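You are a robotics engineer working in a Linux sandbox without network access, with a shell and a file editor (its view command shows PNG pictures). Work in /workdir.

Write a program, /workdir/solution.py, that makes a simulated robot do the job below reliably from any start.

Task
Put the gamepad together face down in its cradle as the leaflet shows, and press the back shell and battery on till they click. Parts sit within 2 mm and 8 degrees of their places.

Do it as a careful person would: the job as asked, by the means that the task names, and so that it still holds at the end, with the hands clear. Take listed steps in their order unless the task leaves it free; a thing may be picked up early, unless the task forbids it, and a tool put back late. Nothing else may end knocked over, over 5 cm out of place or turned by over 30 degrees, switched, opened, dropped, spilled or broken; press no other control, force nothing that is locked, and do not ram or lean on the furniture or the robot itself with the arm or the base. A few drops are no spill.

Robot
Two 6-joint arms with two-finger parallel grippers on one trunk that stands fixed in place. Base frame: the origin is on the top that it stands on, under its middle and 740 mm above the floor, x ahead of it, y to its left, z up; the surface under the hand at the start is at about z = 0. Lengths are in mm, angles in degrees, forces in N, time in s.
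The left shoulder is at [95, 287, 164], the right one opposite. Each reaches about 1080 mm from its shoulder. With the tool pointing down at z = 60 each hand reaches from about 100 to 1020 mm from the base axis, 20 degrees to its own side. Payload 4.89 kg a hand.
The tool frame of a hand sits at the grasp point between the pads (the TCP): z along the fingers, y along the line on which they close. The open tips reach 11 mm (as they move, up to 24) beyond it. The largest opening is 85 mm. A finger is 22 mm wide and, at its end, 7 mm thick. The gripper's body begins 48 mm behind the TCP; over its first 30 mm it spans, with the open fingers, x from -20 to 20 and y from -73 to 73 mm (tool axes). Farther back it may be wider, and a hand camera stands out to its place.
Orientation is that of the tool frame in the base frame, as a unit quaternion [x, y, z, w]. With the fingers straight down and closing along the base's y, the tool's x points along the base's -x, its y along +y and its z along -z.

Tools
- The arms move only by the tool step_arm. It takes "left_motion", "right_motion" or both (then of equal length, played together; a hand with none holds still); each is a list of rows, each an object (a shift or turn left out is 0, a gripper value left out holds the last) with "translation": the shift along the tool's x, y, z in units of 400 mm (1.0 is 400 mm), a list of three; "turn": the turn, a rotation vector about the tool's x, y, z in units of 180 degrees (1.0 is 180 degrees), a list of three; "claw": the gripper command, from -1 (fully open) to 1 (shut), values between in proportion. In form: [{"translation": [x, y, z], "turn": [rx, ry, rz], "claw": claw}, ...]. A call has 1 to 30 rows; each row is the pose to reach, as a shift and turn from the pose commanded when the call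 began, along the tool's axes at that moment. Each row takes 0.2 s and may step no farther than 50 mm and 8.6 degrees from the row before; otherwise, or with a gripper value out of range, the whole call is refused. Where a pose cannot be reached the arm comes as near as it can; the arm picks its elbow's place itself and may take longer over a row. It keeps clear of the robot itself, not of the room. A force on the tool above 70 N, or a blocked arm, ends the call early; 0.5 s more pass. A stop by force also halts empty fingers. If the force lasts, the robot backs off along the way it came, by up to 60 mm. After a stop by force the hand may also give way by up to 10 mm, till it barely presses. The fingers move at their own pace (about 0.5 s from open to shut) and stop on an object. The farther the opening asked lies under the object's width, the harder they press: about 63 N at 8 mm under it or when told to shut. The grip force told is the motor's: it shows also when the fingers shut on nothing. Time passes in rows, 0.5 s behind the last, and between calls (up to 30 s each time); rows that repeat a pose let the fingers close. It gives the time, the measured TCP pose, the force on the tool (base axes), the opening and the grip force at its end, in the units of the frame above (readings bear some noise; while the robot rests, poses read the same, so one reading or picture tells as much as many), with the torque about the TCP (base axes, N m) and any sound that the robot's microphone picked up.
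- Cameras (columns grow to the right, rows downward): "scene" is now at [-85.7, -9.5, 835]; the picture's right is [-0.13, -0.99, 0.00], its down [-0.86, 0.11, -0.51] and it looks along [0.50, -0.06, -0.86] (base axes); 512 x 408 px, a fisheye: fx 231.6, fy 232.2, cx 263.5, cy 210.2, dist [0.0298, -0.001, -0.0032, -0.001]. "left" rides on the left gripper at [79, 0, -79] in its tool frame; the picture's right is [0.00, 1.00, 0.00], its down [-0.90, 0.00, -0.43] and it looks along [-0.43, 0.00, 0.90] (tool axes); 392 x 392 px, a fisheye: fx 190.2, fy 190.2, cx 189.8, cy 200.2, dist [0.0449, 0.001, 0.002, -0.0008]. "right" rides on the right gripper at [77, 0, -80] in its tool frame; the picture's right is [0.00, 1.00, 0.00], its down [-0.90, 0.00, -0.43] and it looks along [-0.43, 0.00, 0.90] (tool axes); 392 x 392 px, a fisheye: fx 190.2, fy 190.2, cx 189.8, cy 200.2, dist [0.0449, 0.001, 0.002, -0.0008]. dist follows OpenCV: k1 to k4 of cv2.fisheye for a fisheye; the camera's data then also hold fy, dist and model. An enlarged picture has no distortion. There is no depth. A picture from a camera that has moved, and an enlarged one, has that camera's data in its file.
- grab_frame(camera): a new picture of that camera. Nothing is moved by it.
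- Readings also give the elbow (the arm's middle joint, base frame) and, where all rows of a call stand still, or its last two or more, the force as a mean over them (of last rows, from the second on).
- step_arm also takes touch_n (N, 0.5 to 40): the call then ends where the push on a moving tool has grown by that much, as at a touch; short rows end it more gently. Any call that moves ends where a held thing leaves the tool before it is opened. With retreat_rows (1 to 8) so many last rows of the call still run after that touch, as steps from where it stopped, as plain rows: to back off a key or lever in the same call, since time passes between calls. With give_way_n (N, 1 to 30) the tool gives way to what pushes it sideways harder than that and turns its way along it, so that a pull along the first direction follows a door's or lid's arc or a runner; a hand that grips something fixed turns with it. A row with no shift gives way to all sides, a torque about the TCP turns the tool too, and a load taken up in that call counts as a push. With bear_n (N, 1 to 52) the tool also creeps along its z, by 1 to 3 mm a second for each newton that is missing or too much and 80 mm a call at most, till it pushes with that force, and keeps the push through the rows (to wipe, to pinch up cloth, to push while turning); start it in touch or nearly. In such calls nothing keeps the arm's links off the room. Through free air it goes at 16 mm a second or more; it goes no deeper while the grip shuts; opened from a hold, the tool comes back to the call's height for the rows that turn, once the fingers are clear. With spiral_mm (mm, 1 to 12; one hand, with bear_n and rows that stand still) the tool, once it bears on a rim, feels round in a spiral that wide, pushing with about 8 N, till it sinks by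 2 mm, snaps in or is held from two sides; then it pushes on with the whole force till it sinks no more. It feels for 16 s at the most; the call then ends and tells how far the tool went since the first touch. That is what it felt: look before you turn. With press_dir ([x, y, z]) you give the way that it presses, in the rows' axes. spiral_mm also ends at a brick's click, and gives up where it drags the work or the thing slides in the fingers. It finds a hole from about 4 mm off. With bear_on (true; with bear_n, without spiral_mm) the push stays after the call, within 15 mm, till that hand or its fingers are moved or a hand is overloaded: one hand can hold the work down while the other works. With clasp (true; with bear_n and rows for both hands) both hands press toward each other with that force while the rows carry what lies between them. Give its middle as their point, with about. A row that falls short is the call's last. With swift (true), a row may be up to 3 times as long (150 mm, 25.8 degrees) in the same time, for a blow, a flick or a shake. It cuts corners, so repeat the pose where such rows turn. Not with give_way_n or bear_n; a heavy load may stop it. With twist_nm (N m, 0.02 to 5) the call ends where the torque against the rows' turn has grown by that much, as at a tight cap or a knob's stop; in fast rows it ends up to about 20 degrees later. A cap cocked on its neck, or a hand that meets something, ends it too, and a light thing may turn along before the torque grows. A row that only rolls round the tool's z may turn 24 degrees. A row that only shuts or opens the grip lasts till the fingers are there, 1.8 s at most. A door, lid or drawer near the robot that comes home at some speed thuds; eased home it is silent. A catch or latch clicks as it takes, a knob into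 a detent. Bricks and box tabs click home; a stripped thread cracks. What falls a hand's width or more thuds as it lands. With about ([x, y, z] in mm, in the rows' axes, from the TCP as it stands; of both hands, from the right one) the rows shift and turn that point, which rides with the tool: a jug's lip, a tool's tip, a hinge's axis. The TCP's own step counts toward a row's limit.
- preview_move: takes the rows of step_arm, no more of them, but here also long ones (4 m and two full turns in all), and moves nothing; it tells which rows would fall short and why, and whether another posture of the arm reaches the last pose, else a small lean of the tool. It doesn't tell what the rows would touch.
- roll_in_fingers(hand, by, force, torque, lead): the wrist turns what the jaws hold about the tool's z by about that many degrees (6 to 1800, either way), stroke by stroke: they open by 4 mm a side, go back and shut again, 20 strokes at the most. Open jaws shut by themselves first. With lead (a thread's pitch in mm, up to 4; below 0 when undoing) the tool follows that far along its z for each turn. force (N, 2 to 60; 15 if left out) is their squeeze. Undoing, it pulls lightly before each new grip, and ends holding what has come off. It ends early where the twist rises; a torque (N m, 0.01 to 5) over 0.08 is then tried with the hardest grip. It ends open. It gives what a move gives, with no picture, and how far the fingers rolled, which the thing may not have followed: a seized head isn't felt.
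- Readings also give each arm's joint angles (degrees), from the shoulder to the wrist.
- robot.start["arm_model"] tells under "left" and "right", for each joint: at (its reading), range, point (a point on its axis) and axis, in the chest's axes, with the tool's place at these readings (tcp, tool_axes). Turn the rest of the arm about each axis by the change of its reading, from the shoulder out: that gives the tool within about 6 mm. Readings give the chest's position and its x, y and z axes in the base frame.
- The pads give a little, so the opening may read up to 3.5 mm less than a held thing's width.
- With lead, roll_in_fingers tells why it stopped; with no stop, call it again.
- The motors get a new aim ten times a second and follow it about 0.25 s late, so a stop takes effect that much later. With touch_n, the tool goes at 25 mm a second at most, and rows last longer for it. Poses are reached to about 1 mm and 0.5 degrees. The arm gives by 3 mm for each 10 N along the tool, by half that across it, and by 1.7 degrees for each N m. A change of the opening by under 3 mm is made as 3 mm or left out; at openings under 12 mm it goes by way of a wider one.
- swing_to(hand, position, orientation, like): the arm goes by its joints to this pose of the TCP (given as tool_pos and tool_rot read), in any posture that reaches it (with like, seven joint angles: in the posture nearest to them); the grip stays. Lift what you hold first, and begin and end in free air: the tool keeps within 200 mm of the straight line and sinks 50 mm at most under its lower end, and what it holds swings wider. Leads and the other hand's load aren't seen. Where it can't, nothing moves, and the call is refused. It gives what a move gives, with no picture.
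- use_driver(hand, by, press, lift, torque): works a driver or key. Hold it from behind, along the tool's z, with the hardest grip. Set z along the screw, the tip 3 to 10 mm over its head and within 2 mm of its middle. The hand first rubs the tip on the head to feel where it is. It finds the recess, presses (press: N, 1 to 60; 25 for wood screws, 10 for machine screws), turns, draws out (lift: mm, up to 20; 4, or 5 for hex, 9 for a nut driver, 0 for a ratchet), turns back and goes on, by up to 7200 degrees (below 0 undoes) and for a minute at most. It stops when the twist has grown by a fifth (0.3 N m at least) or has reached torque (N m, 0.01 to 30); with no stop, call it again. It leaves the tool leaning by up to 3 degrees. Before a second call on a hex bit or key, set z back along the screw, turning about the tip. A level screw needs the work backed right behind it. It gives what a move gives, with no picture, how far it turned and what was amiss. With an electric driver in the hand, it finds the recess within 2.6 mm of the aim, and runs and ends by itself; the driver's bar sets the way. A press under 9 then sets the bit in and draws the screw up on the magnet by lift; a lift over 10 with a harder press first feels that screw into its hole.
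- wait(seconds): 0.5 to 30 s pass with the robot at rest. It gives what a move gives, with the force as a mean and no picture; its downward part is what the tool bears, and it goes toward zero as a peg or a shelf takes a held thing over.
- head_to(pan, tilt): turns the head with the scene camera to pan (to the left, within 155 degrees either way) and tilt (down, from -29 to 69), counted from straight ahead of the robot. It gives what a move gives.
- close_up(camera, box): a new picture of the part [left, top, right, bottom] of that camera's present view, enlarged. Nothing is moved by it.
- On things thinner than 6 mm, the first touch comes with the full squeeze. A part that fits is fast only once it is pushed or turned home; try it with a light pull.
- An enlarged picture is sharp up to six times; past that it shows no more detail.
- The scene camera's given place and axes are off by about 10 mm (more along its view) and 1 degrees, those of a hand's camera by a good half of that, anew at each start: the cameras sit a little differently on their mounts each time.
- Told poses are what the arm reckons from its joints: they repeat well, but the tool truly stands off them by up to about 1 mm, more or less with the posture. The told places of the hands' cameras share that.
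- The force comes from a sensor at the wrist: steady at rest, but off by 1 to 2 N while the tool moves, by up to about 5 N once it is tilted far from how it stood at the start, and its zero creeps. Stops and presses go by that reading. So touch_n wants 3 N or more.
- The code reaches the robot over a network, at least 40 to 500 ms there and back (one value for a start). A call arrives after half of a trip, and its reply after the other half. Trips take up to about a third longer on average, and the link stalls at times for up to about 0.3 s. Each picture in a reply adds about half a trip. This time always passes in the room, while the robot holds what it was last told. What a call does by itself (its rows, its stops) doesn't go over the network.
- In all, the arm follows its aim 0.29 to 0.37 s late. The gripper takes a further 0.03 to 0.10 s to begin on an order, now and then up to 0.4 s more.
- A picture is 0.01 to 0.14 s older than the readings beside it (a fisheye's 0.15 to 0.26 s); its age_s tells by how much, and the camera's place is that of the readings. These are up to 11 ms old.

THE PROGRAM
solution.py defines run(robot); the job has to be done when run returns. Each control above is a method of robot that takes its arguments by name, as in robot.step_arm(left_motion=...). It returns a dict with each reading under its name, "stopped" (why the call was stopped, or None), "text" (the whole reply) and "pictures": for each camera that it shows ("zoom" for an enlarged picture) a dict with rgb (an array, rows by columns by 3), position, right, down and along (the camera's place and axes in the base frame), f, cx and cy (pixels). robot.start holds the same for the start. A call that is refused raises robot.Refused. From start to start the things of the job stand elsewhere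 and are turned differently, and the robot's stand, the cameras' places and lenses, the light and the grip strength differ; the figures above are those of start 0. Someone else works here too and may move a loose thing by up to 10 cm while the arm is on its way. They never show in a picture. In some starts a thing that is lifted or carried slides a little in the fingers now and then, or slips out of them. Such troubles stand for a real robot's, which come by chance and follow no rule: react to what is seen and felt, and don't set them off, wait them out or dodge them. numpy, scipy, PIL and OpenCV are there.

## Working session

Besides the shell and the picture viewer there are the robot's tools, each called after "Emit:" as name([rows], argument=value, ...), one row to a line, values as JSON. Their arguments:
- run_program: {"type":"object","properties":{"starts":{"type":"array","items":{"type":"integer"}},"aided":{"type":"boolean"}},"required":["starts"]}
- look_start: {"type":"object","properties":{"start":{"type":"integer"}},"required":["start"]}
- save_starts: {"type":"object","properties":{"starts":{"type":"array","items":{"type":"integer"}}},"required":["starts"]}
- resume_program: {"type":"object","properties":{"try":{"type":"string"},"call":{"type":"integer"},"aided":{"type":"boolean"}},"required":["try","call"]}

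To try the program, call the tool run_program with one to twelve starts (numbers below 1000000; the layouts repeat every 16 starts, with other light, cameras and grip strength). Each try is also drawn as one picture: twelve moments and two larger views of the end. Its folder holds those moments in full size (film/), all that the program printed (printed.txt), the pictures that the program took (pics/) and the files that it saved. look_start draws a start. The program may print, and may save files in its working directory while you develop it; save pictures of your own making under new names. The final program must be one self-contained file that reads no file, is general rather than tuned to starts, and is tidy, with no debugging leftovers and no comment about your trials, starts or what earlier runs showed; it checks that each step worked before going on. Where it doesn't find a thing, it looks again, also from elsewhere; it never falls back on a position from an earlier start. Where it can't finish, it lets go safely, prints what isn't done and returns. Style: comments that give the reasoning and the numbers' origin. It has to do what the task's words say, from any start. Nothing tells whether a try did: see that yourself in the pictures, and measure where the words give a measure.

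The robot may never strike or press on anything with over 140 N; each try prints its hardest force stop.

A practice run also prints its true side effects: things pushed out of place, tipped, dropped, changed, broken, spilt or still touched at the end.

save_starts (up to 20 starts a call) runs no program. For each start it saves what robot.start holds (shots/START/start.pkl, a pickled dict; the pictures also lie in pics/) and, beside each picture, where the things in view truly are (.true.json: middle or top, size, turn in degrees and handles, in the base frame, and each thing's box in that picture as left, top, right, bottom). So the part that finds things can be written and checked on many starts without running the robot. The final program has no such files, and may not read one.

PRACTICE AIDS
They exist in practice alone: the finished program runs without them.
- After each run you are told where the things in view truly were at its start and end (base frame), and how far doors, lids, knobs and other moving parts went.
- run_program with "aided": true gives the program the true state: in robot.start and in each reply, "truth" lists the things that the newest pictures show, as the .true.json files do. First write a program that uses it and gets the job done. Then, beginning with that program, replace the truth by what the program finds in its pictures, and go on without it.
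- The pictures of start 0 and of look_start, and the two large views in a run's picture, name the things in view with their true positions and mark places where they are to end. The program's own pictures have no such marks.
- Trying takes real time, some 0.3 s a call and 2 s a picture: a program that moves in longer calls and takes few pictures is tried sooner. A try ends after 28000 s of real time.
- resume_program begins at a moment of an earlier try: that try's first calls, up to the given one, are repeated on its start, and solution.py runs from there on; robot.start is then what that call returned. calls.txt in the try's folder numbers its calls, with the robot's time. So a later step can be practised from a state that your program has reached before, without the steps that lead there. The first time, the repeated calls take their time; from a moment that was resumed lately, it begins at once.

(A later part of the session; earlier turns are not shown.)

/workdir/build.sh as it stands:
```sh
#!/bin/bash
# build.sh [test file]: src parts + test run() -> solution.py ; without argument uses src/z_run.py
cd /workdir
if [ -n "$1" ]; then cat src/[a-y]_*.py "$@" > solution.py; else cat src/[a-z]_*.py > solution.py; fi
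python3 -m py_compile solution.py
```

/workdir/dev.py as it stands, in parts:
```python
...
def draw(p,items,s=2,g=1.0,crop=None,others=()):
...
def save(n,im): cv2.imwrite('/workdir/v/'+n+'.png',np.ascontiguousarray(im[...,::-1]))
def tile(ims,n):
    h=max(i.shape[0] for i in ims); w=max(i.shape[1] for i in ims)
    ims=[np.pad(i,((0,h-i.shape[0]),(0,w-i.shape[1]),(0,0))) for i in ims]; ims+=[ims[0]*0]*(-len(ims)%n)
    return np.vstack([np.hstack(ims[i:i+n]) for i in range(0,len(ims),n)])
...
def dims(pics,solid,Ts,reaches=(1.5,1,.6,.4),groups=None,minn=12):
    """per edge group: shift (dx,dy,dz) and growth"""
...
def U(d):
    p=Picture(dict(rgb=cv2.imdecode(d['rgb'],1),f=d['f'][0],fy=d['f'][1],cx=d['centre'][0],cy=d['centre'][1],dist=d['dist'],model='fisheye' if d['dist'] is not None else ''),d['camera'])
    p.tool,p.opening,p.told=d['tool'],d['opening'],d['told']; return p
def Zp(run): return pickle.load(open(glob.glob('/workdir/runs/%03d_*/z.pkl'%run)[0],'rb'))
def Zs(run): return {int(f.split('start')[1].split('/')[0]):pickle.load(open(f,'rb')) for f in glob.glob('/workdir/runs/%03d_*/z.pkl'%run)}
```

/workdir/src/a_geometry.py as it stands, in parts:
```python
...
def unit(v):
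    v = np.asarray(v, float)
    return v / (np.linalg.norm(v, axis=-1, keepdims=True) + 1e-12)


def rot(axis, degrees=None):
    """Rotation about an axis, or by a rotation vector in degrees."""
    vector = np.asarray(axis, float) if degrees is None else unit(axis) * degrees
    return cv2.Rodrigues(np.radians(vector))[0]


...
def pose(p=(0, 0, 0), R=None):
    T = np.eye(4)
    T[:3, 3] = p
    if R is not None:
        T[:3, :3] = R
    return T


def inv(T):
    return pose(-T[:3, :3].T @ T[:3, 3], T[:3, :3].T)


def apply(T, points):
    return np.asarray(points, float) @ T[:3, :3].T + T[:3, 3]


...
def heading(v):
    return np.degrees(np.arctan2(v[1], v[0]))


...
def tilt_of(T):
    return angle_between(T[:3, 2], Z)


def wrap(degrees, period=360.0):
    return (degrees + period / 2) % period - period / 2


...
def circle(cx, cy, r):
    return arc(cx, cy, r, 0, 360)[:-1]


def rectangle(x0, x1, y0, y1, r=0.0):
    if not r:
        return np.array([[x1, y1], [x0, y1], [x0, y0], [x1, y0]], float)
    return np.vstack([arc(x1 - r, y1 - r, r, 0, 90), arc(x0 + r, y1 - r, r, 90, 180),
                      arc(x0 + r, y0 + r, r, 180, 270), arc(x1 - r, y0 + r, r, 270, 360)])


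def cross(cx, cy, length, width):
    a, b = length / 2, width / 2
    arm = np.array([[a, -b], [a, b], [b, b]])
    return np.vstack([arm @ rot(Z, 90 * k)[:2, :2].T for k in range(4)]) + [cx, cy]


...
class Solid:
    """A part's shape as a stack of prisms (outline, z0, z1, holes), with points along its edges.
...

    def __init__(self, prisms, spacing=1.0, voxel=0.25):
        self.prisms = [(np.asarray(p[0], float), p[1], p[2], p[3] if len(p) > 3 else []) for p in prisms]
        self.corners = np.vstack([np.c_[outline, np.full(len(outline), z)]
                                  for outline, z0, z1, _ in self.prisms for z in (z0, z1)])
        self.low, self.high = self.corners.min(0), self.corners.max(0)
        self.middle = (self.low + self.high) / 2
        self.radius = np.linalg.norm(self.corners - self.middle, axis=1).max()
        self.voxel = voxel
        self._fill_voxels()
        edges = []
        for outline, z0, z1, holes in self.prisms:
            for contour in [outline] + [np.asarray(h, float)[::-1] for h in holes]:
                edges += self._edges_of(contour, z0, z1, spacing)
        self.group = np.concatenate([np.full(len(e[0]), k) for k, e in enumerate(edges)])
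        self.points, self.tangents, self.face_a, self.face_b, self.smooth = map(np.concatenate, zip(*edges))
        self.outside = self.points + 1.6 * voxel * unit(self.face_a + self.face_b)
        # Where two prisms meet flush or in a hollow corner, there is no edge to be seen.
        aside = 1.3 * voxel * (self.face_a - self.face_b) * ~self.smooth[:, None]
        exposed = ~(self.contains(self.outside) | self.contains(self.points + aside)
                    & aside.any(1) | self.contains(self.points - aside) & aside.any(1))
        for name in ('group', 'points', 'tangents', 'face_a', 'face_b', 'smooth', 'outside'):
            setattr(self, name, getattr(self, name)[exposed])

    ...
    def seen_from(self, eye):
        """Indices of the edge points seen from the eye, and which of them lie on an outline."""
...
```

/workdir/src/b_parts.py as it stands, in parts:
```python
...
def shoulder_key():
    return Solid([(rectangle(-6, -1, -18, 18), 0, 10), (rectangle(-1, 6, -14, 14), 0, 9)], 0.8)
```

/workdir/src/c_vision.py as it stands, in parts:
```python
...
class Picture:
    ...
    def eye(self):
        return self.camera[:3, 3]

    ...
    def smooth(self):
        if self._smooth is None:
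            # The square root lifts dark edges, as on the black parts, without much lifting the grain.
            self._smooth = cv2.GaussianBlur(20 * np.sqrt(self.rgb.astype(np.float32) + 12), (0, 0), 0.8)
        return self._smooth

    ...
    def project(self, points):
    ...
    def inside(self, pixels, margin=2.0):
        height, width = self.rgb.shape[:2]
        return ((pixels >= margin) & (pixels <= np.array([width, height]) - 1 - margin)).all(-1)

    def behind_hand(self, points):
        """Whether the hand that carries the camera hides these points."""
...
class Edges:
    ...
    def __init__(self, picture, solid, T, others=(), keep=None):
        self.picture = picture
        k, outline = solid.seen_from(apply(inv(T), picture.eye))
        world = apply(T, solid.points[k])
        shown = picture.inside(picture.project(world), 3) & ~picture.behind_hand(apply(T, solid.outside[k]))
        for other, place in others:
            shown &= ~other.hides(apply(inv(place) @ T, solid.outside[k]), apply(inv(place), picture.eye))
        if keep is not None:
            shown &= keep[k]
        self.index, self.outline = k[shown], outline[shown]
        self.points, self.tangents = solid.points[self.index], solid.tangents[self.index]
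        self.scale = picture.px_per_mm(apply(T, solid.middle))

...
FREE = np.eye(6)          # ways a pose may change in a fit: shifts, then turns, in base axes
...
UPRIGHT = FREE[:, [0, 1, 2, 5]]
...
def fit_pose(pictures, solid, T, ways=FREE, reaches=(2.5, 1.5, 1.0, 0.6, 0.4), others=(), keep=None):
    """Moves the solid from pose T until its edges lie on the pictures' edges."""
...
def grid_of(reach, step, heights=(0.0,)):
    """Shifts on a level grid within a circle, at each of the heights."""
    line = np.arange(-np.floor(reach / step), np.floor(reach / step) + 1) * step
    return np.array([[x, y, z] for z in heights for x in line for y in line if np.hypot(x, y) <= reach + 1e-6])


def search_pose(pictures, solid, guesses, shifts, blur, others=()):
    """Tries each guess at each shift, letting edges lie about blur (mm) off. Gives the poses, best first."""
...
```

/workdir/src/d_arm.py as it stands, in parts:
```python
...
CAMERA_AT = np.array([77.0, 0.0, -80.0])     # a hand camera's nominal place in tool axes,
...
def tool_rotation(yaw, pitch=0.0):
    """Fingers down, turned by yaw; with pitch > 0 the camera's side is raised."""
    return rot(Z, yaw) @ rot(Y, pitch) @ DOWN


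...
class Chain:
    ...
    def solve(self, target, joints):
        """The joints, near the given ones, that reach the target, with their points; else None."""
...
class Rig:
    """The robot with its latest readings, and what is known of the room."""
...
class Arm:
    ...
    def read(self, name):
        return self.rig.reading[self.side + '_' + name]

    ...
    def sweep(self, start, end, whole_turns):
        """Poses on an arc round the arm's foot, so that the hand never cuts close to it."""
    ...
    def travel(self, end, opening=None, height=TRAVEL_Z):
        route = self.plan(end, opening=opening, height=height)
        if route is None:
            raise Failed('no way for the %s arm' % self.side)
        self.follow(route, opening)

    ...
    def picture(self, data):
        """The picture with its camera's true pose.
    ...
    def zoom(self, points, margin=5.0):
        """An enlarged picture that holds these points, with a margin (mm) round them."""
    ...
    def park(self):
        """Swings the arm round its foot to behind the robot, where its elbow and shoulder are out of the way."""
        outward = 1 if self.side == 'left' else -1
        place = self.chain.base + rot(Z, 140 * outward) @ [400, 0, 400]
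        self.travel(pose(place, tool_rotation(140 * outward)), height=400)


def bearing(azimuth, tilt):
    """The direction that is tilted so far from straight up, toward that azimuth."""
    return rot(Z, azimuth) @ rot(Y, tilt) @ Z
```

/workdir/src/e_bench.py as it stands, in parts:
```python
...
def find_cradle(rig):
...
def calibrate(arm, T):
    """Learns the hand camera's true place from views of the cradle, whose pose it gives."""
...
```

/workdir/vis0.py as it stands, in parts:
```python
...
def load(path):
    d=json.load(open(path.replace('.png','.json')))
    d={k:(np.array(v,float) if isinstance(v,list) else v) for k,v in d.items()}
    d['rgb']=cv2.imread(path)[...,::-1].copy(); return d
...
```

Emit:
run_program(starts=[4])

```text
start 4: the program crashed; ended at 39 s after 194 calls; force stops 0; side effects: none; picture: runs/010_start4/film.png
truly, at the start (base frame, mm): gamepad face shell middle [390.0, 295.0, 26.0], turned -90.0 degrees; cross key middle [237.0, 223.0, 16.0], turned -122.0 degrees; orange gamepad button middle [140.0, 121.0, 6.0], turned 73.0 degrees; green gamepad button middle [233.0, 401.0, 7.0], turned 167.0 degrees; pink gamepad button middle [364.0, 404.0, 6.0], turned -15.0 degrees; blue gamepad button middle [132.0, 197.0, 6.0], turned -100.0 degrees; shoulder key middle [271.0, 352.0, 15.0], turned -90.0 degrees; small vibration motor middle [165.0, 315.0, 9.0], turned -92.0 degrees; small vibration motor middle [176.0, 275.0, 9.0], turned 83.0 degrees; rubber contact pad middle [228.0, -45.0, 21.0], turned -90.0 degrees; rubber contact pad middle [228.0, -110.0, 21.0], turned -90.0 degrees; gamepad circuit board middle [300.0, -110.0, 23.0], turned -90.0 degrees; gamepad back shell middle [395.0,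 -110.0, 19.0], turned -90.0 degrees; clip-on battery middle [422.0, 35.0, 17.0], turned 82.0 degrees; gamepad leaflet middle [614.0, 75.0, 133.0], turned -90.0 degrees; duster middle [299.0, 535.0, 23.0], its own corners [[287.0, 623.0, 25.0], [280.0, 537.0, 5.0], [260.0, 479.0, 10.0], [378.0, 536.0, 6.0]], 19% lying open
truly, at the end (base frame, mm): gamepad face shell middle [390.0, 295.0, 26.0], turned -90.0 degrees; cross key middle [237.0, 223.0, 16.0], turned -122.0 degrees; orange gamepad button middle [140.0, 121.0, 6.0], turned 73.0 degrees; green gamepad button middle [233.0, 401.0, 7.0], turned 167.0 degrees; pink gamepad button middle [364.0, 404.0, 6.0], turned -15.0 degrees; blue gamepad button middle [132.0, 197.0, 6.0], turned -100.0 degrees; white gamepad button middle [-5.0, 214.0, 6.0], turned -81.0 degrees; menu key strip middle [14.0, 163.0, 6.0], turned -17.0 degrees; shoulder key middle [68.0, 129.0, 5.0], turned 97.0 degrees; shoulder key middle [271.0, 352.0, 15.0], turned -90.0 degrees; small vibration motor middle [165.0, 315.0, 9.0], turned -92.0 degrees; small vibration motor middle [176.0, 275.0, 9.0], turned 83.0 degrees; rubber contact pad middle [228.0, -45.0, 21.0], turned -90.0 degrees; rubber contact pad middle [228.0, -110.0, 21.0], turned -90.0 degrees; gamepad circuit board middle [300.0, -110.0, 23.0], turned -90.0 degrees; gamepad back shell middle [395.0, -110.0, 19.0], turned -90.0 degrees
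r -5 214 ######-# ######## 
r 14 163 bbbbbbbb ######## 
r 12 283 o##boooo b###b#o# 
r 81 296 oooooooo bb##bboo 
r 122 306 oooooooo bb##bb#o 
r 165 315 #b###b#o ######## 
r 174 353 oooooooo ##b###bo 
r 228 406 o######o ######## 
r 364 404 ######## ######## 
r 49 129 ######## ######## 
r 87 -21 b#b##-b# -------- 
r 58 -110 -------- -------- 
r -20 130 bbbbbb-b bbbbbbbb 
r 20 -110 -------- -------- 
r 228 -310 -------- bbb#ssbb 
Traceback (most recent call last):
  File "solution.py", line 950, in run
    rig.right.travel(pose((420,-350,300),tool_rotation(0)))
    ~~~~~~~~~~~~~~~~^^^^^^^^^^^^^^^^^^^^^^^^^^^^^^^^^^^^^^^
  File "solution.py", line 774, in travel
    raise Failed('no way for the %s arm' % self.side)
<run_path>.Failed: no way for the right arm
```

```bash
cd /workdir && python3 - <<'E'
from dev import *
d=pickle.load(open('shots/4/start.pkl','rb'))
class R: start=d
rig=Rig(R); a=rig.right
print(a.chain.limits, a.chain.zero)
for xy in [(420,-350),(228,-310),(228,-245),(87,-21),(58,-110),(20,-110),(113,-76),(177,-166),(255,-110),(300,-310),(395,-310)]:
  for z in (35,110,300):
    T=pose((*xy,z),tool_rotation(60)); q=a.joints
    for S in a.sweep(a.pose,T,0):
        s=a.chain.solve(S,q)
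        if s is None: break
        q=s[0]
    if s is None: print(xy,z,'fail'); continue
    P_=s[1]; print(xy,z,q.round(0),'elb',P_[2].round(0),(P_[2]+P_[1]-P_[0]).round(0),'w',P_[3].round(0))
print(a.chain.points)
E
```

```text
[[-170.  170.]
 [ -95.  112.]
 [   2.  164.]
 [ -66.  273.]
 [-170.  170.]
 [-175.  175.]] [28.5  20.89 71.71 92.54 90.07 28.5 ]
(420, -350) 35 [-10.   1. 142. 143.  90. -70.] elb [  65. -414.  589.] [  90. -278.  589.] w [ 299. -457.  277.]
(420, -350) 110 [-10. -10. 136. 126.  90. -70.] elb [ -13. -400.  582.] [  12. -264.  582.] w [ 299. -457.  352.]
(420, -350) 300 [-10. -21. 114.  93.  90. -70.] elb [ -86. -386.  562.] [ -61. -250.  562.] w [ 299. -457.  542.]
(228, -310) 35 fail
(228, -310) 110 [ -9. -52. 153. 101.  90. -69.] elb [-271. -363.  425.] [-250. -227.  425.] w [ 110. -421.  352.]
(228, -310) 300 [ -9. -50. 125.  74.  90. -69.] elb [-263. -365.  435.] [-242. -228.  435.] w [ 110. -421.  542.]
(228, -245) 35 [ 13. -25. 159. 134.  90. -47.] elb [-117. -453.  549.] [-147. -318.  549.] w [ 158. -391.  277.]
(228, -245) 110 [ 13. -38. 150. 112.  90. -47.] elb [-196. -471.  500.] [-226. -336.  500.] w [ 158. -391.  352.]
(228, -245) 300 [ 13. -42. 123.  81.  90. -47.] elb [-219. -476.  480.] [-250. -341.  480.] w [ 158. -391.  542.]
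(87, -21) 35 [ 66.   5. 137. 142.  90.   6.] elb [  68. -384.  587.] [ -59. -329.  587.] w [ 164. -164.  278.]
(87, -21) 110 [ 66.  -5. 132. 127.  90.   6.] elb [  39. -452.  587.] [ -88. -396.  587.] w [ 164. -164.  352.]
(87, -21) 300 [ 66. -16. 110.  95.  90.   6.] elb [   8. -522.  573.] [-119. -467.  573.] w [ 164. -164.  542.]
(58, -110) 35 [ 65.  -9. 150. 141.  90.   5.] elb [  26. -476.  584.] [ -99. -417.  584.] w [ 130. -255.  277.]
(58, -110) 110 [ 65. -21. 143. 122.  90.   5.] elb [ -11. -554.  561.] [-136. -495.  561.] w [ 130. -255.  352.]
(58, -110) 300 [ 65. -30. 119.  89.  90.   5.] elb [ -37. -609.  532.] [-162. -550.  532.] w [ 130. -255.  541.]
(20, -110) 35 [ 72.  -8. 150. 142.  90.  12.] elb [  34. -477.  584.] [ -97. -434.  584.] w [ 110. -245.  277.]
(20, -110) 110 [ 72. -20. 143. 122.  90.  12.] elb [   7. -559.  562.] [-124. -516.  562.] w [ 110. -245.  352.]
(20, -110) 300 [ 72. -30. 118.  89.  90.  12.] elb [ -12. -617.  534.] [-143. -574.  534.] w [ 110. -245.  541.]
(113, -76) 35 [ 59.  -2. 145. 142.  90.  -1.] elb [  44. -432.  589.] [ -73. -360.  589.] w [ 169. -228.  278.]
(113, -76) 110 [ 59. -14. 139. 125.  90.  -2.] elb [   2. -502.  577.] [-116. -429.  577.] w [ 169. -228.  352.]
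(113, -76) 300 [ 59. -24. 115.  92.  90.  -2.] elb [ -35. -562.  553.] [-153. -490.  553.] w [ 170. -228.  541.]
(177, -166) 35 [ 37. -15. 154. 139.  90. -23.] elb [ -33. -481.  574.] [-115. -370.  574.] w [ 172. -327.  277.]
(177, -166) 110 [ 37. -28. 146. 119.  90. -23.] elb [-103. -533.  540.] [-186. -422.  540.] w [ 173. -327.  352.]
(177, -166) 300 [ 37. -35. 121.  85.  90. -23.] elb [-141. -561.  511.] [-223. -450.  511.] w [ 173. -327.  542.]
(255, -110) 35 [ 36.   0. 142. 143.  90. -24.] elb [  59. -412.  589.] [ -23. -301.  589.] w [ 250. -271.  277.]
(255, -110) 110 [ 36. -10. 136. 126.  90. -24.] elb [  -6. -460.  582.] [ -88. -349.  582.] w [ 250. -272.  352.]
(255, -110) 300 [ 36. -21. 114.  93.  90. -24.] elb [ -65. -504.  561.] [-147. -393.  561.] w [ 250. -271.  542.]
(300, -310) 35 [ -6. -19. 156. 138.  90. -66.] elb [ -76. -399.  566.] [ -62. -262.  566.] w [ 188. -426.  277.]
(300, -310) 110 [ -6. -32. 148. 116.  90. -66.] elb [-162. -390.  525.] [-148. -253.  525.] w [ 188. -426.  352.]
(300, -310) 300 [ -6. -38. 122.  84.  90. -66.] elb [-200. -387.  499.] [-186. -249.  499.] w [ 188. -426.  542.]
(395, -310) 35 [ -4.  -2. 144. 143.  90. -64.] elb [  49. -412.  589.] [  59. -275.  589.] w [ 286. -429.  277.]
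(395, -310) 110 [ -4. -13. 138. 125.  90. -64.] elb [ -33. -406.  579.] [ -23. -269.  579.] w [ 286. -429.  352.]
(395, -310) 300 [ -4. -23. 115.  92.  90. -64.] elb [-105. -401.  555.] [ -95. -264.  555.] w [ 286. -429.  542.]
[[  59.9 -420.1  164. ]
 [  -5.9 -298.8  164. ]
 [ 189.7 -341.7  561.1]
 [ 533.9 -154.8  543.3]
 [ 473.3  -43.2  543.3]
 [ 561.2    4.3  443.2]]
```

```bash
cd /workdir && python3 - <<'E'
from dev import *
import collections
z=Zs(9); z[3]=Zp(8)
S=collections.defaultdict(list)
for k,v in sorted(z.items()):
    px=np.vstack([U(d).rgb.reshape(-1,3) for d in v['survey'][:3]]).astype(float)
    px=px[(px.max(1)<250)&(px.min(1)>.6*px.max(1))]; b=px.sum(1); white=np.median(px[b>np.percentile(b,60)],0)
    print(k,white,end=' | ')
    ky=v['cradle'][1,3]
    T=v['truth']+[dict(name='board',centre=[x,ky+y,10],size=[0,0,0]) for x,y in ((340,-100),(330,120),(220,280),(440,-110))]+[dict(name='mat',centre=[x,ky+y,0],size=[0,0,0]) for x,y in ((170,30),(60,220),(100,100),(30,150))]+[dict(name='table',centre=[x,ky+y,0],size=[0,0,0]) for x,y in ((150,-150),(300,335),(470,0))]+[dict(name='holder',centre=[315,ky+200,16],size=[0,0,0])]
    for t in T:
        c=np.array(t['centre'],float)
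        if t['size'][2]>30 if 'size' in t else True: continue
        c[2]+=t['size'][2]/2*(0 if t.get('tilt') else 1)
        if 'back' in t['name']: c[1]+=50
        if 'pad'==t['name'][-3:]: c[2]-=2
        if 'circuit' in t['name']: c[1]+=20
        ds=v['survey']+[d for tt,ps in v['close'] if tt is t for d in ps]
        for d in ds:
            p=U(d); q=p.project(c)
            if p.inside(q,5) and not p.behind_hand(c[None])[0]:
                x,y=q.round().astype(int); S[t['name']].append(np.median(p.rgb[y-2:y+3,x-2:x+3].reshape(-1,3),0)/white)
print()
for n,c in S.items():
    hsv=cv2.cvtColor(np.array(c,np.float32)[None],cv2.COLOR_RGB2HSV)[0]
    h=hsv[:,0]; m=np.degrees(np.angle(np.exp(1j*np.radians(h)).sum())); h=wrap(h-m)+m
    print('%-24s'%n,len(c),'h',np.percentile(h,[3,15,50,85,97]).round(),'s',np.percentile(hsv[:,1],[3,15,50,85,97]),'v',np.percentile(hsv[:,2],[3,15,50,85,97]))
E
```

```text
0 [177. 171. 156.] | 1 [212. 215. 208.] | 3 [197. 192. 175.] | 4 [208. 196. 177.] | 5 [201. 198. 186.] | 6 [213. 197. 177.] | 11 [220. 199. 171.] | 12 [188. 188. 177.] | 15 [189. 174. 156.] | 
gamepad face shell       10 h [37. 38. 44. 67. 91.] s [0.01 0.02 0.03 0.04 0.04] v [1.11 1.12 1.14 1.16 1.17]
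cross key                42 h [-146. -138. -112.   -6.   38.] s [0.02 0.03 0.06 0.1  0.13] v [0.12 0.16 0.31 0.47 0.54]
orange gamepad button    36 h [18. 23. 27. 30. 33.] s [0.61 0.8  0.96 0.98 0.99] v [0.6  0.79 1.04 1.13 1.2 ]
blue gamepad button      39 h [-146. -144. -141. -139. -134.] s [0.31 0.67 0.83 0.92 0.94] v [0.6  0.71 1.02 1.17 1.26]
menu key strip           36 h [-275. -206. -145. -133. -131.] s [0.02 0.06 0.09 0.11 0.65] v [0.01 0.14 0.45 0.57 0.76]
shoulder key             74 h [2. 2. 4. 5. 6.] s [0.38 0.59 0.8  0.92 0.94] v [0.56 0.68 0.87 1.01 1.07]
small vibration motor    76 h [ 32.  37.  45.  57. 192.] s [0.09 0.23 0.84 0.95 0.97] v [0.19 0.37 0.88 1.17 1.32]
rubber contact pad       32 h [-165. -149. -142. -138. -137.] s [0.03 0.05 0.06 0.07 0.07] v [0.66 0.68 0.94 1.01 1.04]
gamepad circuit board    11 h [-87. -87. -85. -84. -82.] s [0.53 0.59 0.7  0.75 0.77] v [0.67 0.67 0.72 0.77 0.83]
gamepad back shell       10 h [ 29.  34.  43.  62. 115.] s [0.01 0.02 0.03 0.04 0.05] v [1.11 1.12 1.15 1.17 1.2 ]
clip-on battery          7 h [-178. -144.  -72.   20.   58.] s [0.02 0.03 0.03 0.05 0.05] v [0.29 0.3  0.37 0.4  0.42]
gamepad kit board        7 h [137. 138. 142. 148. 148.] s [0.22 0.22 0.25 0.26 0.26] v [0.44 0.48 0.51 0.57 0.58]
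gamepad cradle           12 h [-137. -136. -134. -130. -130.] s [0.05 0.06 0.08 0.09 0.1 ] v [1.12 1.15 1.22 1.29 1.34]
green gamepad button     39 h [125. 127. 129. 131. 133.] s [0.25 0.6  0.76 0.85 0.87] v [0.4  0.48 0.68 0.85 0.94]
pink gamepad button      38 h [-50. -36. -30. -25. -23.] s [0.12 0.25 0.38 0.45 0.49] v [0.78 0.87 1.03 1.16 1.2 ]
white gamepad button     39 h [-292. -149. -130.   29.   48.] s [0.01 0.01 0.03 0.07 0.14] v [0.68 0.8  1.08 1.26 1.35]
board                    72 h [ 37. 130. 140. 145. 147.] s [0.19 0.21 0.23 0.27 0.32] v [0.47 0.49 0.52 0.57 0.96]
mat                      45 h [ 45. 137. 144. 149. 150.] s [0.35 0.44 0.53 0.62 0.78] v [0.1  0.23 0.43 0.52 0.65]
table                    27 h [-115.  -72.   35.   64.  114.] s [0.   0.   0.01 0.05 0.07] v [0.7  0.74 0.93 1.02 1.05]
holder                   9 h [-189. -158. -143. -137. -125.] s [0.02 0.02 0.05 0.06 0.08] v [0.47 0.5  0.53 0.58 0.61]
```

```bash
cd /workdir && cat > t3.py <<'E'
from dev import *
z=Zs(9); z[3]=Zp(8)
K=shoulder_key()
# key dims from lying and standing keys
for k,v in sorted(z.items()):
    for t,ps in v['close']:
        if t['name']=='shoulder key' and t['tilt'] in (90,16,20) or (t['name']=='shoulder key' and k in (1,5)):
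            pics=[U(d) for d in ps]; c=np.array(t['centre'],float)
            G=[]
            for yaw in range(0,360,15):
                for roll in (0,90,180,270):
                    R=rot(Z,yaw)@rot(Y,roll); G.append(pose(c-R@K.middle,R))
            r=search_pose(pics,K,G,grid_of(1.5,1.5),1.5)
            F=sorted([fit_pose(pics,K,f.T) for f in r[:6]],key=lambda f:-f.support)
            print(k,t['tilt'],t['yaw'],[('%.2f'%f.support,round(tilt_of(f.T)),round(heading(f.T[:3,1]))) for f in F[:4]])
            dims(pics,K,F[0].T,minn=20)
E
python3 t3.py
```

```text
0 90 -176.0 [('0.36', 93, 4), ('0.34', 88, -175), ('0.33', 86, 4), ('0.32', 92, -176)]
 T c-4,0 z10.0 s5x36 -> 2.7 2.0 0.1 g-3.17 s0.5
 B c-4,0 z0.0 s5x36 -> 1.1 -0.1 -0.2 g-0.22 s0.3
 T c3,0 z9.0 s7x28 -> -0.2 -0.4 0.5 g-0.60 s0.6
 B c3,0 z0.0 s7x28 -> 0.8 -0.0 -0.5 g-0.21 s0.2
1 0 -147.0 [('0.30', 172, -147), ('0.30', 89, -147), ('0.29', 2, 33), ('0.23', 86, 32)]
 T c-4,0 z10.0 s5x36 -> -0.5 -0.1 -1.0 g-0.37 s0.4
 B c-4,0 z0.0 s5x36 -> 0.9 0.0 -1.1 g-0.30 s0.3
 T c3,0 z9.0 s7x28 -> -0.4 -0.1 -1.0 g0.03 s0.4
 B c3,0 z0.0 s7x28 -> 0.3 0.1 -0.4 g-0.35 s0.3
1 0 -26.0 [('0.40', 4, 154), ('0.34', 179, -26), ('0.25', 88, -26), ('0.23', 94, 154)]
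 T c-4,0 z10.0 s5x36 -> 0.0 -0.3 0.4 g-0.21 s0.4
 B c-4,0 z0.0 s5x36 -> -0.1 -0.1 0.2 g-0.06 s0.6
 T c3,0 z9.0 s7x28 -> -0.3 -0.3 0.6 g-0.31 s0.4
 B c3,0 z0.0 s7x28 -> -0.9 -0.4 -0.5 g-0.53 s0.5
5 0 -103.0 [('0.38', 2, 78), ('0.36', 87, -103), ('0.35', 88, 77), ('0.35', 178, -103)]
 T c-4,0 z10.0 s5x36 -> 0.0 0.1 0.6 g-0.43 s0.4
 B c-4,0 z0.0 s5x36 -> 0.1 0.6 1.1 g0.18 s0.5
 T c3,0 z9.0 s7x28 -> -0.3 0.1 0.2 g0.21 s0.4
 B c3,0 z0.0 s7x28 -> -0.3 0.2 0.3 g-0.54 s0.5
5 0 2.0 [('0.34', 1, -178), ('0.27', 177, 2), ('0.26', 90, 2), ('0.24', 86, -178)]
 T c-4,0 z10.0 s5x36 -> -0.1 -0.3 0.1 g-0.18 s0.3
 B c-4,0 z0.0 s5x36 -> -0.2 -0.3 1.2 g0.18 s0.4
 T c3,0 z9.0 s7x28 -> -0.5 -0.3 0.7 g-0.27 s0.4
 B c3,0 z0.0 s7x28 -> -0.5 -0.3 0.5 g-0.26 s0.6
11 20 -2.0 [('0.37', 21, 178), ('0.24', 95, 2), ('0.24', 162, -2), ('0.19', 93, -178)]
 T c-4,0 z10.0 s5x36 -> 0.0 -0.3 0.4 g-0.20 s0.3
 B c-4,0 z0.0 s5x36 -> -0.3 -0.1 0.6 g-0.15 s0.6
 T c3,0 z9.0 s7x28 -> -0.3 -0.1 0.5 g-0.11 s0.5
 B c3,0 z0.0 s7x28 -> -0.9 0.1 0.1 g-0.11 s0.6
12 16 -101.0 [('0.32', 13, 79), ('0.29', 166, -101), ('0.22', 9, 85), ('0.21', 89, -104)]
 T c-4,0 z10.0 s5x36 -> 0.3 0.1 -0.3 g-0.28 s0.3
 B c-4,0 z0.0 s5x36 -> 0.1 -0.7 1.0 g0.06 s0.4
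 T c3,0 z9.0 s7x28 -> -0.0 0.5 0.5 g-0.69 s0.4
 B c3,0 z0.0 s7x28 -> -0.7 0.2 -2.8 g-0.88 s0.5
15 90 91.0 [('0.43', 89, -89), ('0.42', 85, 91), ('0.32', 167, 91), ('0.31', 172, -89)]
 T c-4,0 z10.0 s5x36 -> 0.1 0.3 -0.1 g-0.07 s0.4
 B c-4,0 z0.0 s5x36 -> -0.3 -0.0 0.2 g-0.02 s0.4
 T c3,0 z9.0 s7x28 -> -0.0 -0.0 -0.0 g0.19 s0.4
```

```bash
cd /workdir && cat > t3.py <<'E'
from dev import *
z=Zs(9); z[3]=Zp(8)
K=Solid([(rectangle(-5.85, -1.1, -17.85, 17.85), 0.15, 9.85), (rectangle(-1.1, 5.85, -13.85, 13.85), 0.15, 9.4)], 0.8)
ims=[]
for k,v in sorted(z.items()):
    for t,ps in v['close']:
        if t['name']=='shoulder key' and (k,t['yaw']) in ((15,91),(5,-103),(1,-26),(11,-2)):
            pics=[U(d) for d in ps]; c=np.array(t['centre'],float)
            G=[]
            for yaw in (t['yaw']+90,t['yaw']+270):
                for roll in (0,90,180,270):
                    R=rot(Z,yaw)@rot(Y,roll); G.append(pose(c-R@K.middle,R))
            r=search_pose(pics,K,G,grid_of(1.5,1.5),1.5)
            F=sorted([fit_pose(pics,K,f.T) for f in r[:6]],key=lambda f:-f.support)
            print(k,t['tilt'],t['yaw'],[('%.2f'%f.support,round(tilt_of(f.T)),round(heading(f.T[:3,1]))) for f in F[:4]])
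            for p in pics[:3]: ims.append(draw(p,[(K,F[0].T)][:0],2.2,1.5,80))
save('a',tile(ims,4))
E
python3 t3.py
```

```text
1 0 -26.0 [('0.46', 1, 154), ('0.41', 179, -26), ('0.29', 86, 154), ('0.25', 89, 154)]
5 0 -103.0 [('0.39', 1, 78), ('0.38', 180, -102), ('0.34', 87, 77), ('0.33', 89, -103)]
11 20 -2.0 [('0.46', 20, 178), ('0.38', 159, -2), ('0.16', 91, 180), ('0.15', 92, 0)]
15 90 91.0 [('0.50', 90, -89), ('0.48', 87, 91), ('0.32', 169, -89), ('0.31', 169, 91)]
```

View /workdir/v/a.png

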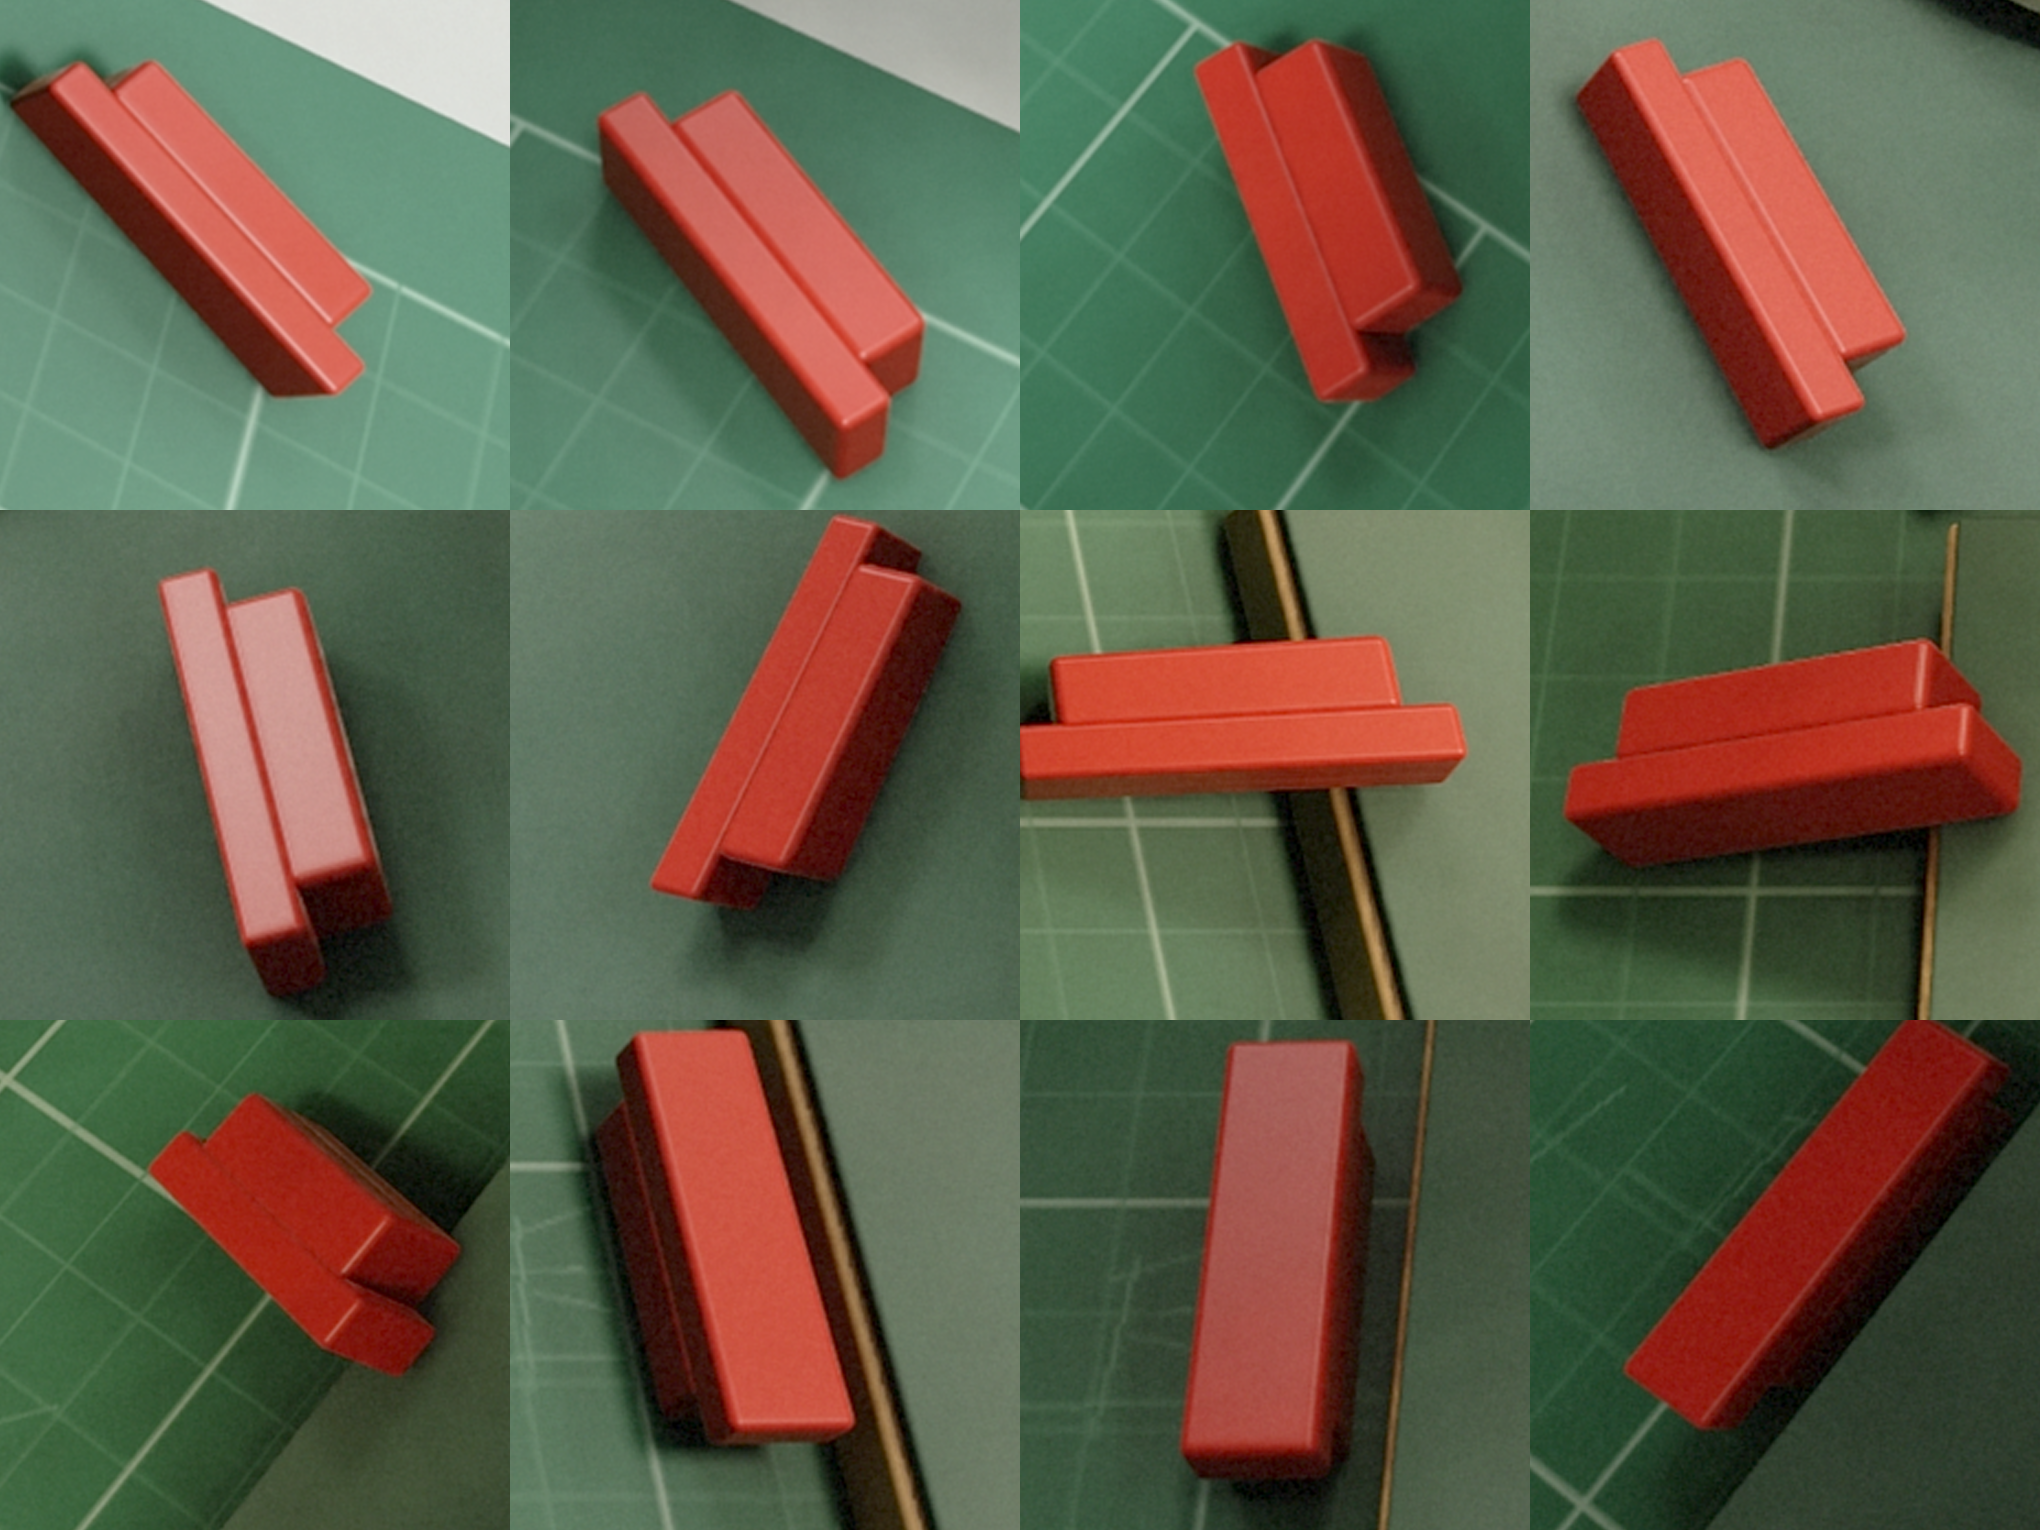

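```bash
cd /workdir && python3 - <<'E'
s=open('src/a_geometry.py').read()
s=s.replace("def __init__(self, prisms, spacing=1.0, voxel=0.25):\n","def __init__(self, prisms, spacing=1.0, voxel=0.25, fillet=0.0):\n")
s=s.replace("        self.voxel = voxel\n","        self.voxel, self.fillet = voxel, fillet\n")
s+='''
    def rounded(self, k, outline, eye):
        """Where these edge points appear from the eye, given that the edges are rounded."""
        if not self.fillet:
            return self.points[k]
        corner = self.face_a[k] + self.face_b[k]
        grazed = unit(np.cross(self.tangents[k], eye - self.points[k]))
        grazed *= np.sign((grazed * corner).sum(1, keepdims=True))
        shift = np.where(outline[:, None], grazed, unit(corner)) - corner
        return self.points[k] + self.fillet * shift * ~self.smooth[k, None]
'''
open('src/a_geometry.py','w').write(s)
s=open('src/c_vision.py').read()
s=s.replace("""        k, outline = solid.seen_from(apply(inv(T), picture.eye))
""","""        eye = apply(inv(T), picture.eye)
        k, outline = solid.seen_from(eye)
""")
s=s.replace("self.points, self.tangents = solid.points[self.index], solid.tangents[self.index]","self.points, self.tangents = solid.rounded(self.index, self.outline, eye), solid.tangents[self.index]")
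open('src/c_vision.py','w').write(s)
E
cat > t4.py <<'E'
from dev import *
import sys
z=Zs(9); z[3]=Zp(8)
M={
'key':(lambda p:Solid([(rectangle(-6,p[0],-p[1],p[1]),0,p[2]),(rectangle(p[0],p[3],-p[4],p[4]),p[5],p[6])],0.8,fillet=p[7]),[-1,18,10,6,14,0,9.5,.6],'shoulder'),
'strip':(lambda p:Solid([(rectangle(-p[0],p[0],p[1],p[2]),0,p[3]),(rectangle(-p[0],p[0],-p[2],-p[1]),0,p[3]),(rectangle(-p[4],p[4],-p[5],p[5]),p[3],p[6])],0.8,fillet=p[7]),[2.2,4.2,13.8,8,6,16,12,.6],'strip'),
'button':(lambda p:Solid([(circle(0,0,p[0]),0,p[1]),(circle(0,0,p[2]),p[1],p[3]),(circle(0,0,p[4]),p[3],p[5])],0.8),[4.6,.8,5.6,8,7,13],'button'),
'motor':(lambda p:Solid([(circle(0,0,p[0]),0,p[1]),(circle(0,0,p[2]),p[1],p[3]),(circle(0,0,p[4]),p[3],p[5])],0.8),[6.5,.8,7.5,13.2,6,18],'motor'),
'cross':(lambda p:Solid([(cross(0,0,2*p[0],2*p[1]),0,p[2]),(circle(0,0,p[3]),p[2],p[4]),(circle(0,0,p[5]),p[4],p[6])],0.8),[11.8,3.8,8,14.5,11.5,2.7,13],'cross'),
}
for name in sys.argv[1:]:
    build,p,word=M[name]; p=np.array(p,float); S=build(p); D=[]
    for k,v in sorted(z.items()):
        for t,ps in v['close']:
            if word not in t['name'] or (name=='button' and not t['tilt'] and ('orange' not in t['name'] and 'pink' not in t['name'])): continue
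            pics=[U(d) for d in ps]; c=np.array(t['centre'],float)
            yaws=(t['yaw']+90,t['yaw']+270) if name in('key','strip') else (t['yaw'],) if not t['tilt'] else range(0,360,20)
            rolls=(0,) if t['tilt']<30 else (t['tilt'],-t['tilt'])
            G=[pose(c-R@S.middle,R) for R in (rot(Z,y)@rot(Y,r) for y in yaws for r in rolls)]
            r=search_pose(pics,S,G,grid_of(1.5,1.5),1.5)
            f=max([fit_pose(pics,S,f.T,FREE if t['tilt'] else UPRIGHT) for f in r[:4]],key=lambda f:f.support)
            D.append([pics,f.T,FREE if t['tilt'] else UPRIGHT,f.support,t['tilt']])
    print(name,len(D),np.mean([d[3] for d in D]))
    def ev(p,keep=False):
        S=build(p); F=[fit_pose(d[0],S,d[1],d[2],(0.6,0.4)) for d in D]
        if keep:
            for d,f in zip(D,F): d[1]=f.T
        return np.average([f.support for f in F],weights=[3 if d[4]>30 else 1 for d in D])
    for rnd,st in enumerate((.3,.15,.1)):
        for i in range(len(p)):
            b=ev(p,True); e=np.eye(len(p))[i]*st; a,c=ev(p-e),ev(p+e)
            den=a-2*b+c
            p=p+e*(np.clip(.5*(a-c)/den,-1.5,1.5) if den<-1e-4 else np.sign(c-a)*(abs(c-a)>2e-3))
        print(p,'%.3f'%ev(p,True),flush=True)
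    print('z',np.round([d[1][2,3] for d in D if not d[4]],1))
E
(python3 t4.py key cross > o1.txt &  python3 t4.py strip button motor > o2.txt; wait); cat o1.txt o2.txt
```

```text
key 18 0.4115223556296076
[-1.01 17.87 10.06  5.7  13.93  0.    9.62  0.86] 0.477
[-0.92 17.95  9.95  5.6  13.98 -0.1   9.77  0.83] 0.494
[-0.91 17.95  9.94  5.55 13.95 -0.15  9.92  0.84] 0.499
z [11.   0.8  0.8 10.8  0.7 10.6  0.5 10.2  0.4 -0.5  0.6  0.5  0.4  0.3]
cross 9 0.3370868231407257
[11.51  3.62  7.9  14.51 11.41  2.29 12.79] 0.342
[11.73  3.56  7.88 14.51 11.38  2.52 12.68] 0.351
[11.73  3.56  7.89 14.52 11.36  2.48 12.66] 0.352
z [ 1.1  1.3 10.5  0.6  0.5 10.9  0.8  0.7]
strip 9 0.4145830234622896
[ 1.77  4.04 13.75  7.67  5.98 15.91 12.    0.53] 0.419
[ 1.73  4.11 13.77  7.67  5.98 15.89 11.94  0.47] 0.420
[ 1.58  4.12 13.8   7.64  5.96 15.87 11.79  0.37] 0.422
z [10.7 -0.4  0.  10.2  0.5  0.3  0. ]
button 20 0.4944066796608381
[ 4.53  0.69  5.79  7.91  7.01 12.91] 0.506
[ 4.75  0.91  5.83  7.9   7.04 12.92] 0.522
[ 4.7   0.9   5.83  7.94  7.04 12.94] 0.523
z [ 1.   0.8 10.8  0.6 11.1 11.   0.3  0.4  0.5 10.5  0.8  0.6  0.1  0.5  0.3  0.3]
motor 18 0.45546672246643805
[ 6.36  0.92  7.53 13.    6.02 18.04] 0.440
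[ 6.4   0.89  7.54 13.01  6.02 18.05] 0.440
[ 6.4   1.04  7.55 13.06  6.03 18.09] 0.440
z [10.8  0.9  0.6  0.6  0.7 11.2 -0.1 -0.2 10.2  0.5 10.3 10.5  0.4 10.1 10.1 10.3]
```

```bash
cd /workdir && cat > t_look.py <<'E'

import pickle, time
def pk(p):
    return dict(rgb=cv2.imencode('.png',p.rgb)[1],camera=p.camera,f=p.f,centre=p.centre,dist=p.dist,tool=p.tool,opening=p.opening,told=getattr(p,'told',None))
def run(robot):
    rig=Rig(robot); arm=rig.right; out={'p':[]}
    try:
        rig.left.park()
        T=find_cradle(rig); rig.wall_y=T[1,3]-630
        T=calibrate(arm,T); out['cradle']=T
        for c,azs in (([216,168,15],(82,262,172,352)),([275,256,16],(61,151)),([431,-19,17],(155,245))):
            c=np.array(c,float)
            for az in azs:
                R=tool_rotation(az+180,-25); eye=c+135*bearing(az,62)
                try:
                    arm.travel(pose(eye-R@CAMERA_AT+Z*15,R),85)
                    out['p'].append(pk(arm.zoom(c,22 if c[0]<400 else 35)))
                except Failed as e: print(az,e)
        arm.travel(pose((300,100,200),tool_rotation(90,0)),20,height=200)
        rig.left.travel(pose((380,380,330),tool_rotation(-90,-45)),height=400)
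        out['hand']=arm.pose
        for yaw in (180,90):
            arm.travel(pose((380,60,200),tool_rotation(yaw,0)),20,height=200)
            p=rig.left.zoom(apply(arm.pose,[[20,0,-80]]),130); out.setdefault('h',[]).append((pk(p),arm.pose))
    finally: pickle.dump(out,open('z.pkl','wb'))
E
./build.sh t_look.py
```

```text
(no output)
```

Emit:
run_program(starts=[0])

```text
start 0: the program crashed; ended at 64 s after 51 calls; force stops 0; side effects: none; picture: runs/011_start0/film.png
truly, at the start (base frame, mm): gamepad face shell middle [390.0, 195.0, 26.0], turned -90.0 degrees; cross key middle [113.0, -76.0, 6.0], turned -121.0 degrees; orange gamepad button middle [143.0, 59.0, 6.0], turned -53.0 degrees; blue gamepad button middle [137.0, 135.0, 6.0], turned 45.0 degrees; menu key strip middle [275.0, 256.0, 16.0], turned 61.0 degrees; shoulder key middle [216.0, 168.0, 15.0], turned 82.0 degrees; shoulder key middle [350.0, 310.0, 6.0], turned -176.0 degrees; small vibration motor middle [258.0, 160.0, 19.0], turned 19.0 degrees; small vibration motor middle [159.0, 98.0, 9.0], turned -62.0 degrees; rubber contact pad middle [228.0, -145.0, 21.0], turned -90.0 degrees; rubber contact pad middle [228.0, -210.0, 21.0], turned -90.0 degrees; gamepad circuit board middle [300.0, -210.0, 23.0], turned -90.0 degrees; gamepad back shell middle [395.0, -210.0, 19.0], turned -90.0 degrees; clip-on battery middle [431.0, -19.0, 17.0], turned -115.0 degrees; gamepad leaflet middle [587.0, -78.0, 133.0], turned -89.0 degrees; fuses case middle [667.0, 342.0, 32.0], turned -92.0 degrees
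truly, at the end (base frame, mm): gamepad face shell middle [390.0, 195.0, 26.0], turned -90.0 degrees; cross key middle [113.0, -76.0, 6.0], turned -121.0 degrees; orange gamepad button middle [143.0, 59.0, 6.0], turned -53.0 degrees; green gamepad button middle [108.0, 172.0, 6.0], turned -124.0 degrees; pink gamepad button middle [60.0, 126.0, 6.0], turned 168.0 degrees; blue gamepad button middle [137.0, 135.0, 6.0], turned 45.0 degrees; white gamepad button middle [68.0, 77.0, 6.0], turned 161.0 degrees; menu key strip middle [275.0, 256.0, 16.0], turned 61.0 degrees; shoulder key middle [216.0, 168.0, 15.0], turned 82.0 degrees; shoulder key middle [350.0, 310.0, 6.0], turned -176.0 degrees; small vibration motor middle [258.0, 160.0, 19.0], turned 19.0 degrees; small vibration motor middle [159.0, 98.0, 9.0], turned -62.0 degrees; rubber contact pad middle [228.0, -145.0, 21.0], turned -90.0 degrees; rubber contact pad middle [228.0, -210.0, 21.0], turned -90.0 degrees; gamepad circuit board middle [300.0, -210.0, 23.0], turned -90.0 degrees; gamepad back shell middle [395.0, -210.0, 19.0], turned -90.0 degrees
82 no way for the right arm
61 no way for the right arm
151 no way for the right arm
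155 no way for the right arm
Traceback (most recent call last):
  File "solution.py", line 951, in run
    rig.left.travel(pose((380,380,330),tool_rotation(-90,-45)),height=400)
    ~~~~~~~~~~~~~~~^^^^^^^^^^^^^^^^^^^^^^^^^^^^^^^^^^^^^^^^^^^^^^^^^^^^^^^
  File "solution.py", line 785, in travel
    raise Failed('no way for the %s arm' % self.side)
<run_path>.Failed: no way for the left arm
```

```bash
cd /workdir && python3 - <<'E'
from dev import *
z=Zp(11)
ims=[draw(U(d),[],1.2,1.4) for d in z['p']]
for d,T in z.get('h',[]):
    p=U(d); im=np.ascontiguousarray(draw(p,[],2.4,1.8)[::-1,::-1])
    for x in range(-60,121,20):
        for zz in range(-200,21,20):
            q=p.project(apply(T,[x,0,zz] if abs(T[0,0])>.5 else [0,x-20,zz]))*2.4
            cv2.circle(im,tuple(q.astype(int)),3 if x and zz else 5,(255,0,0),-1)
    save('b%d'%(abs(T[0,0])>.5),im[::-1,::-1])
save('a',tile(ims,4))
E
```

```text
(no output)
```

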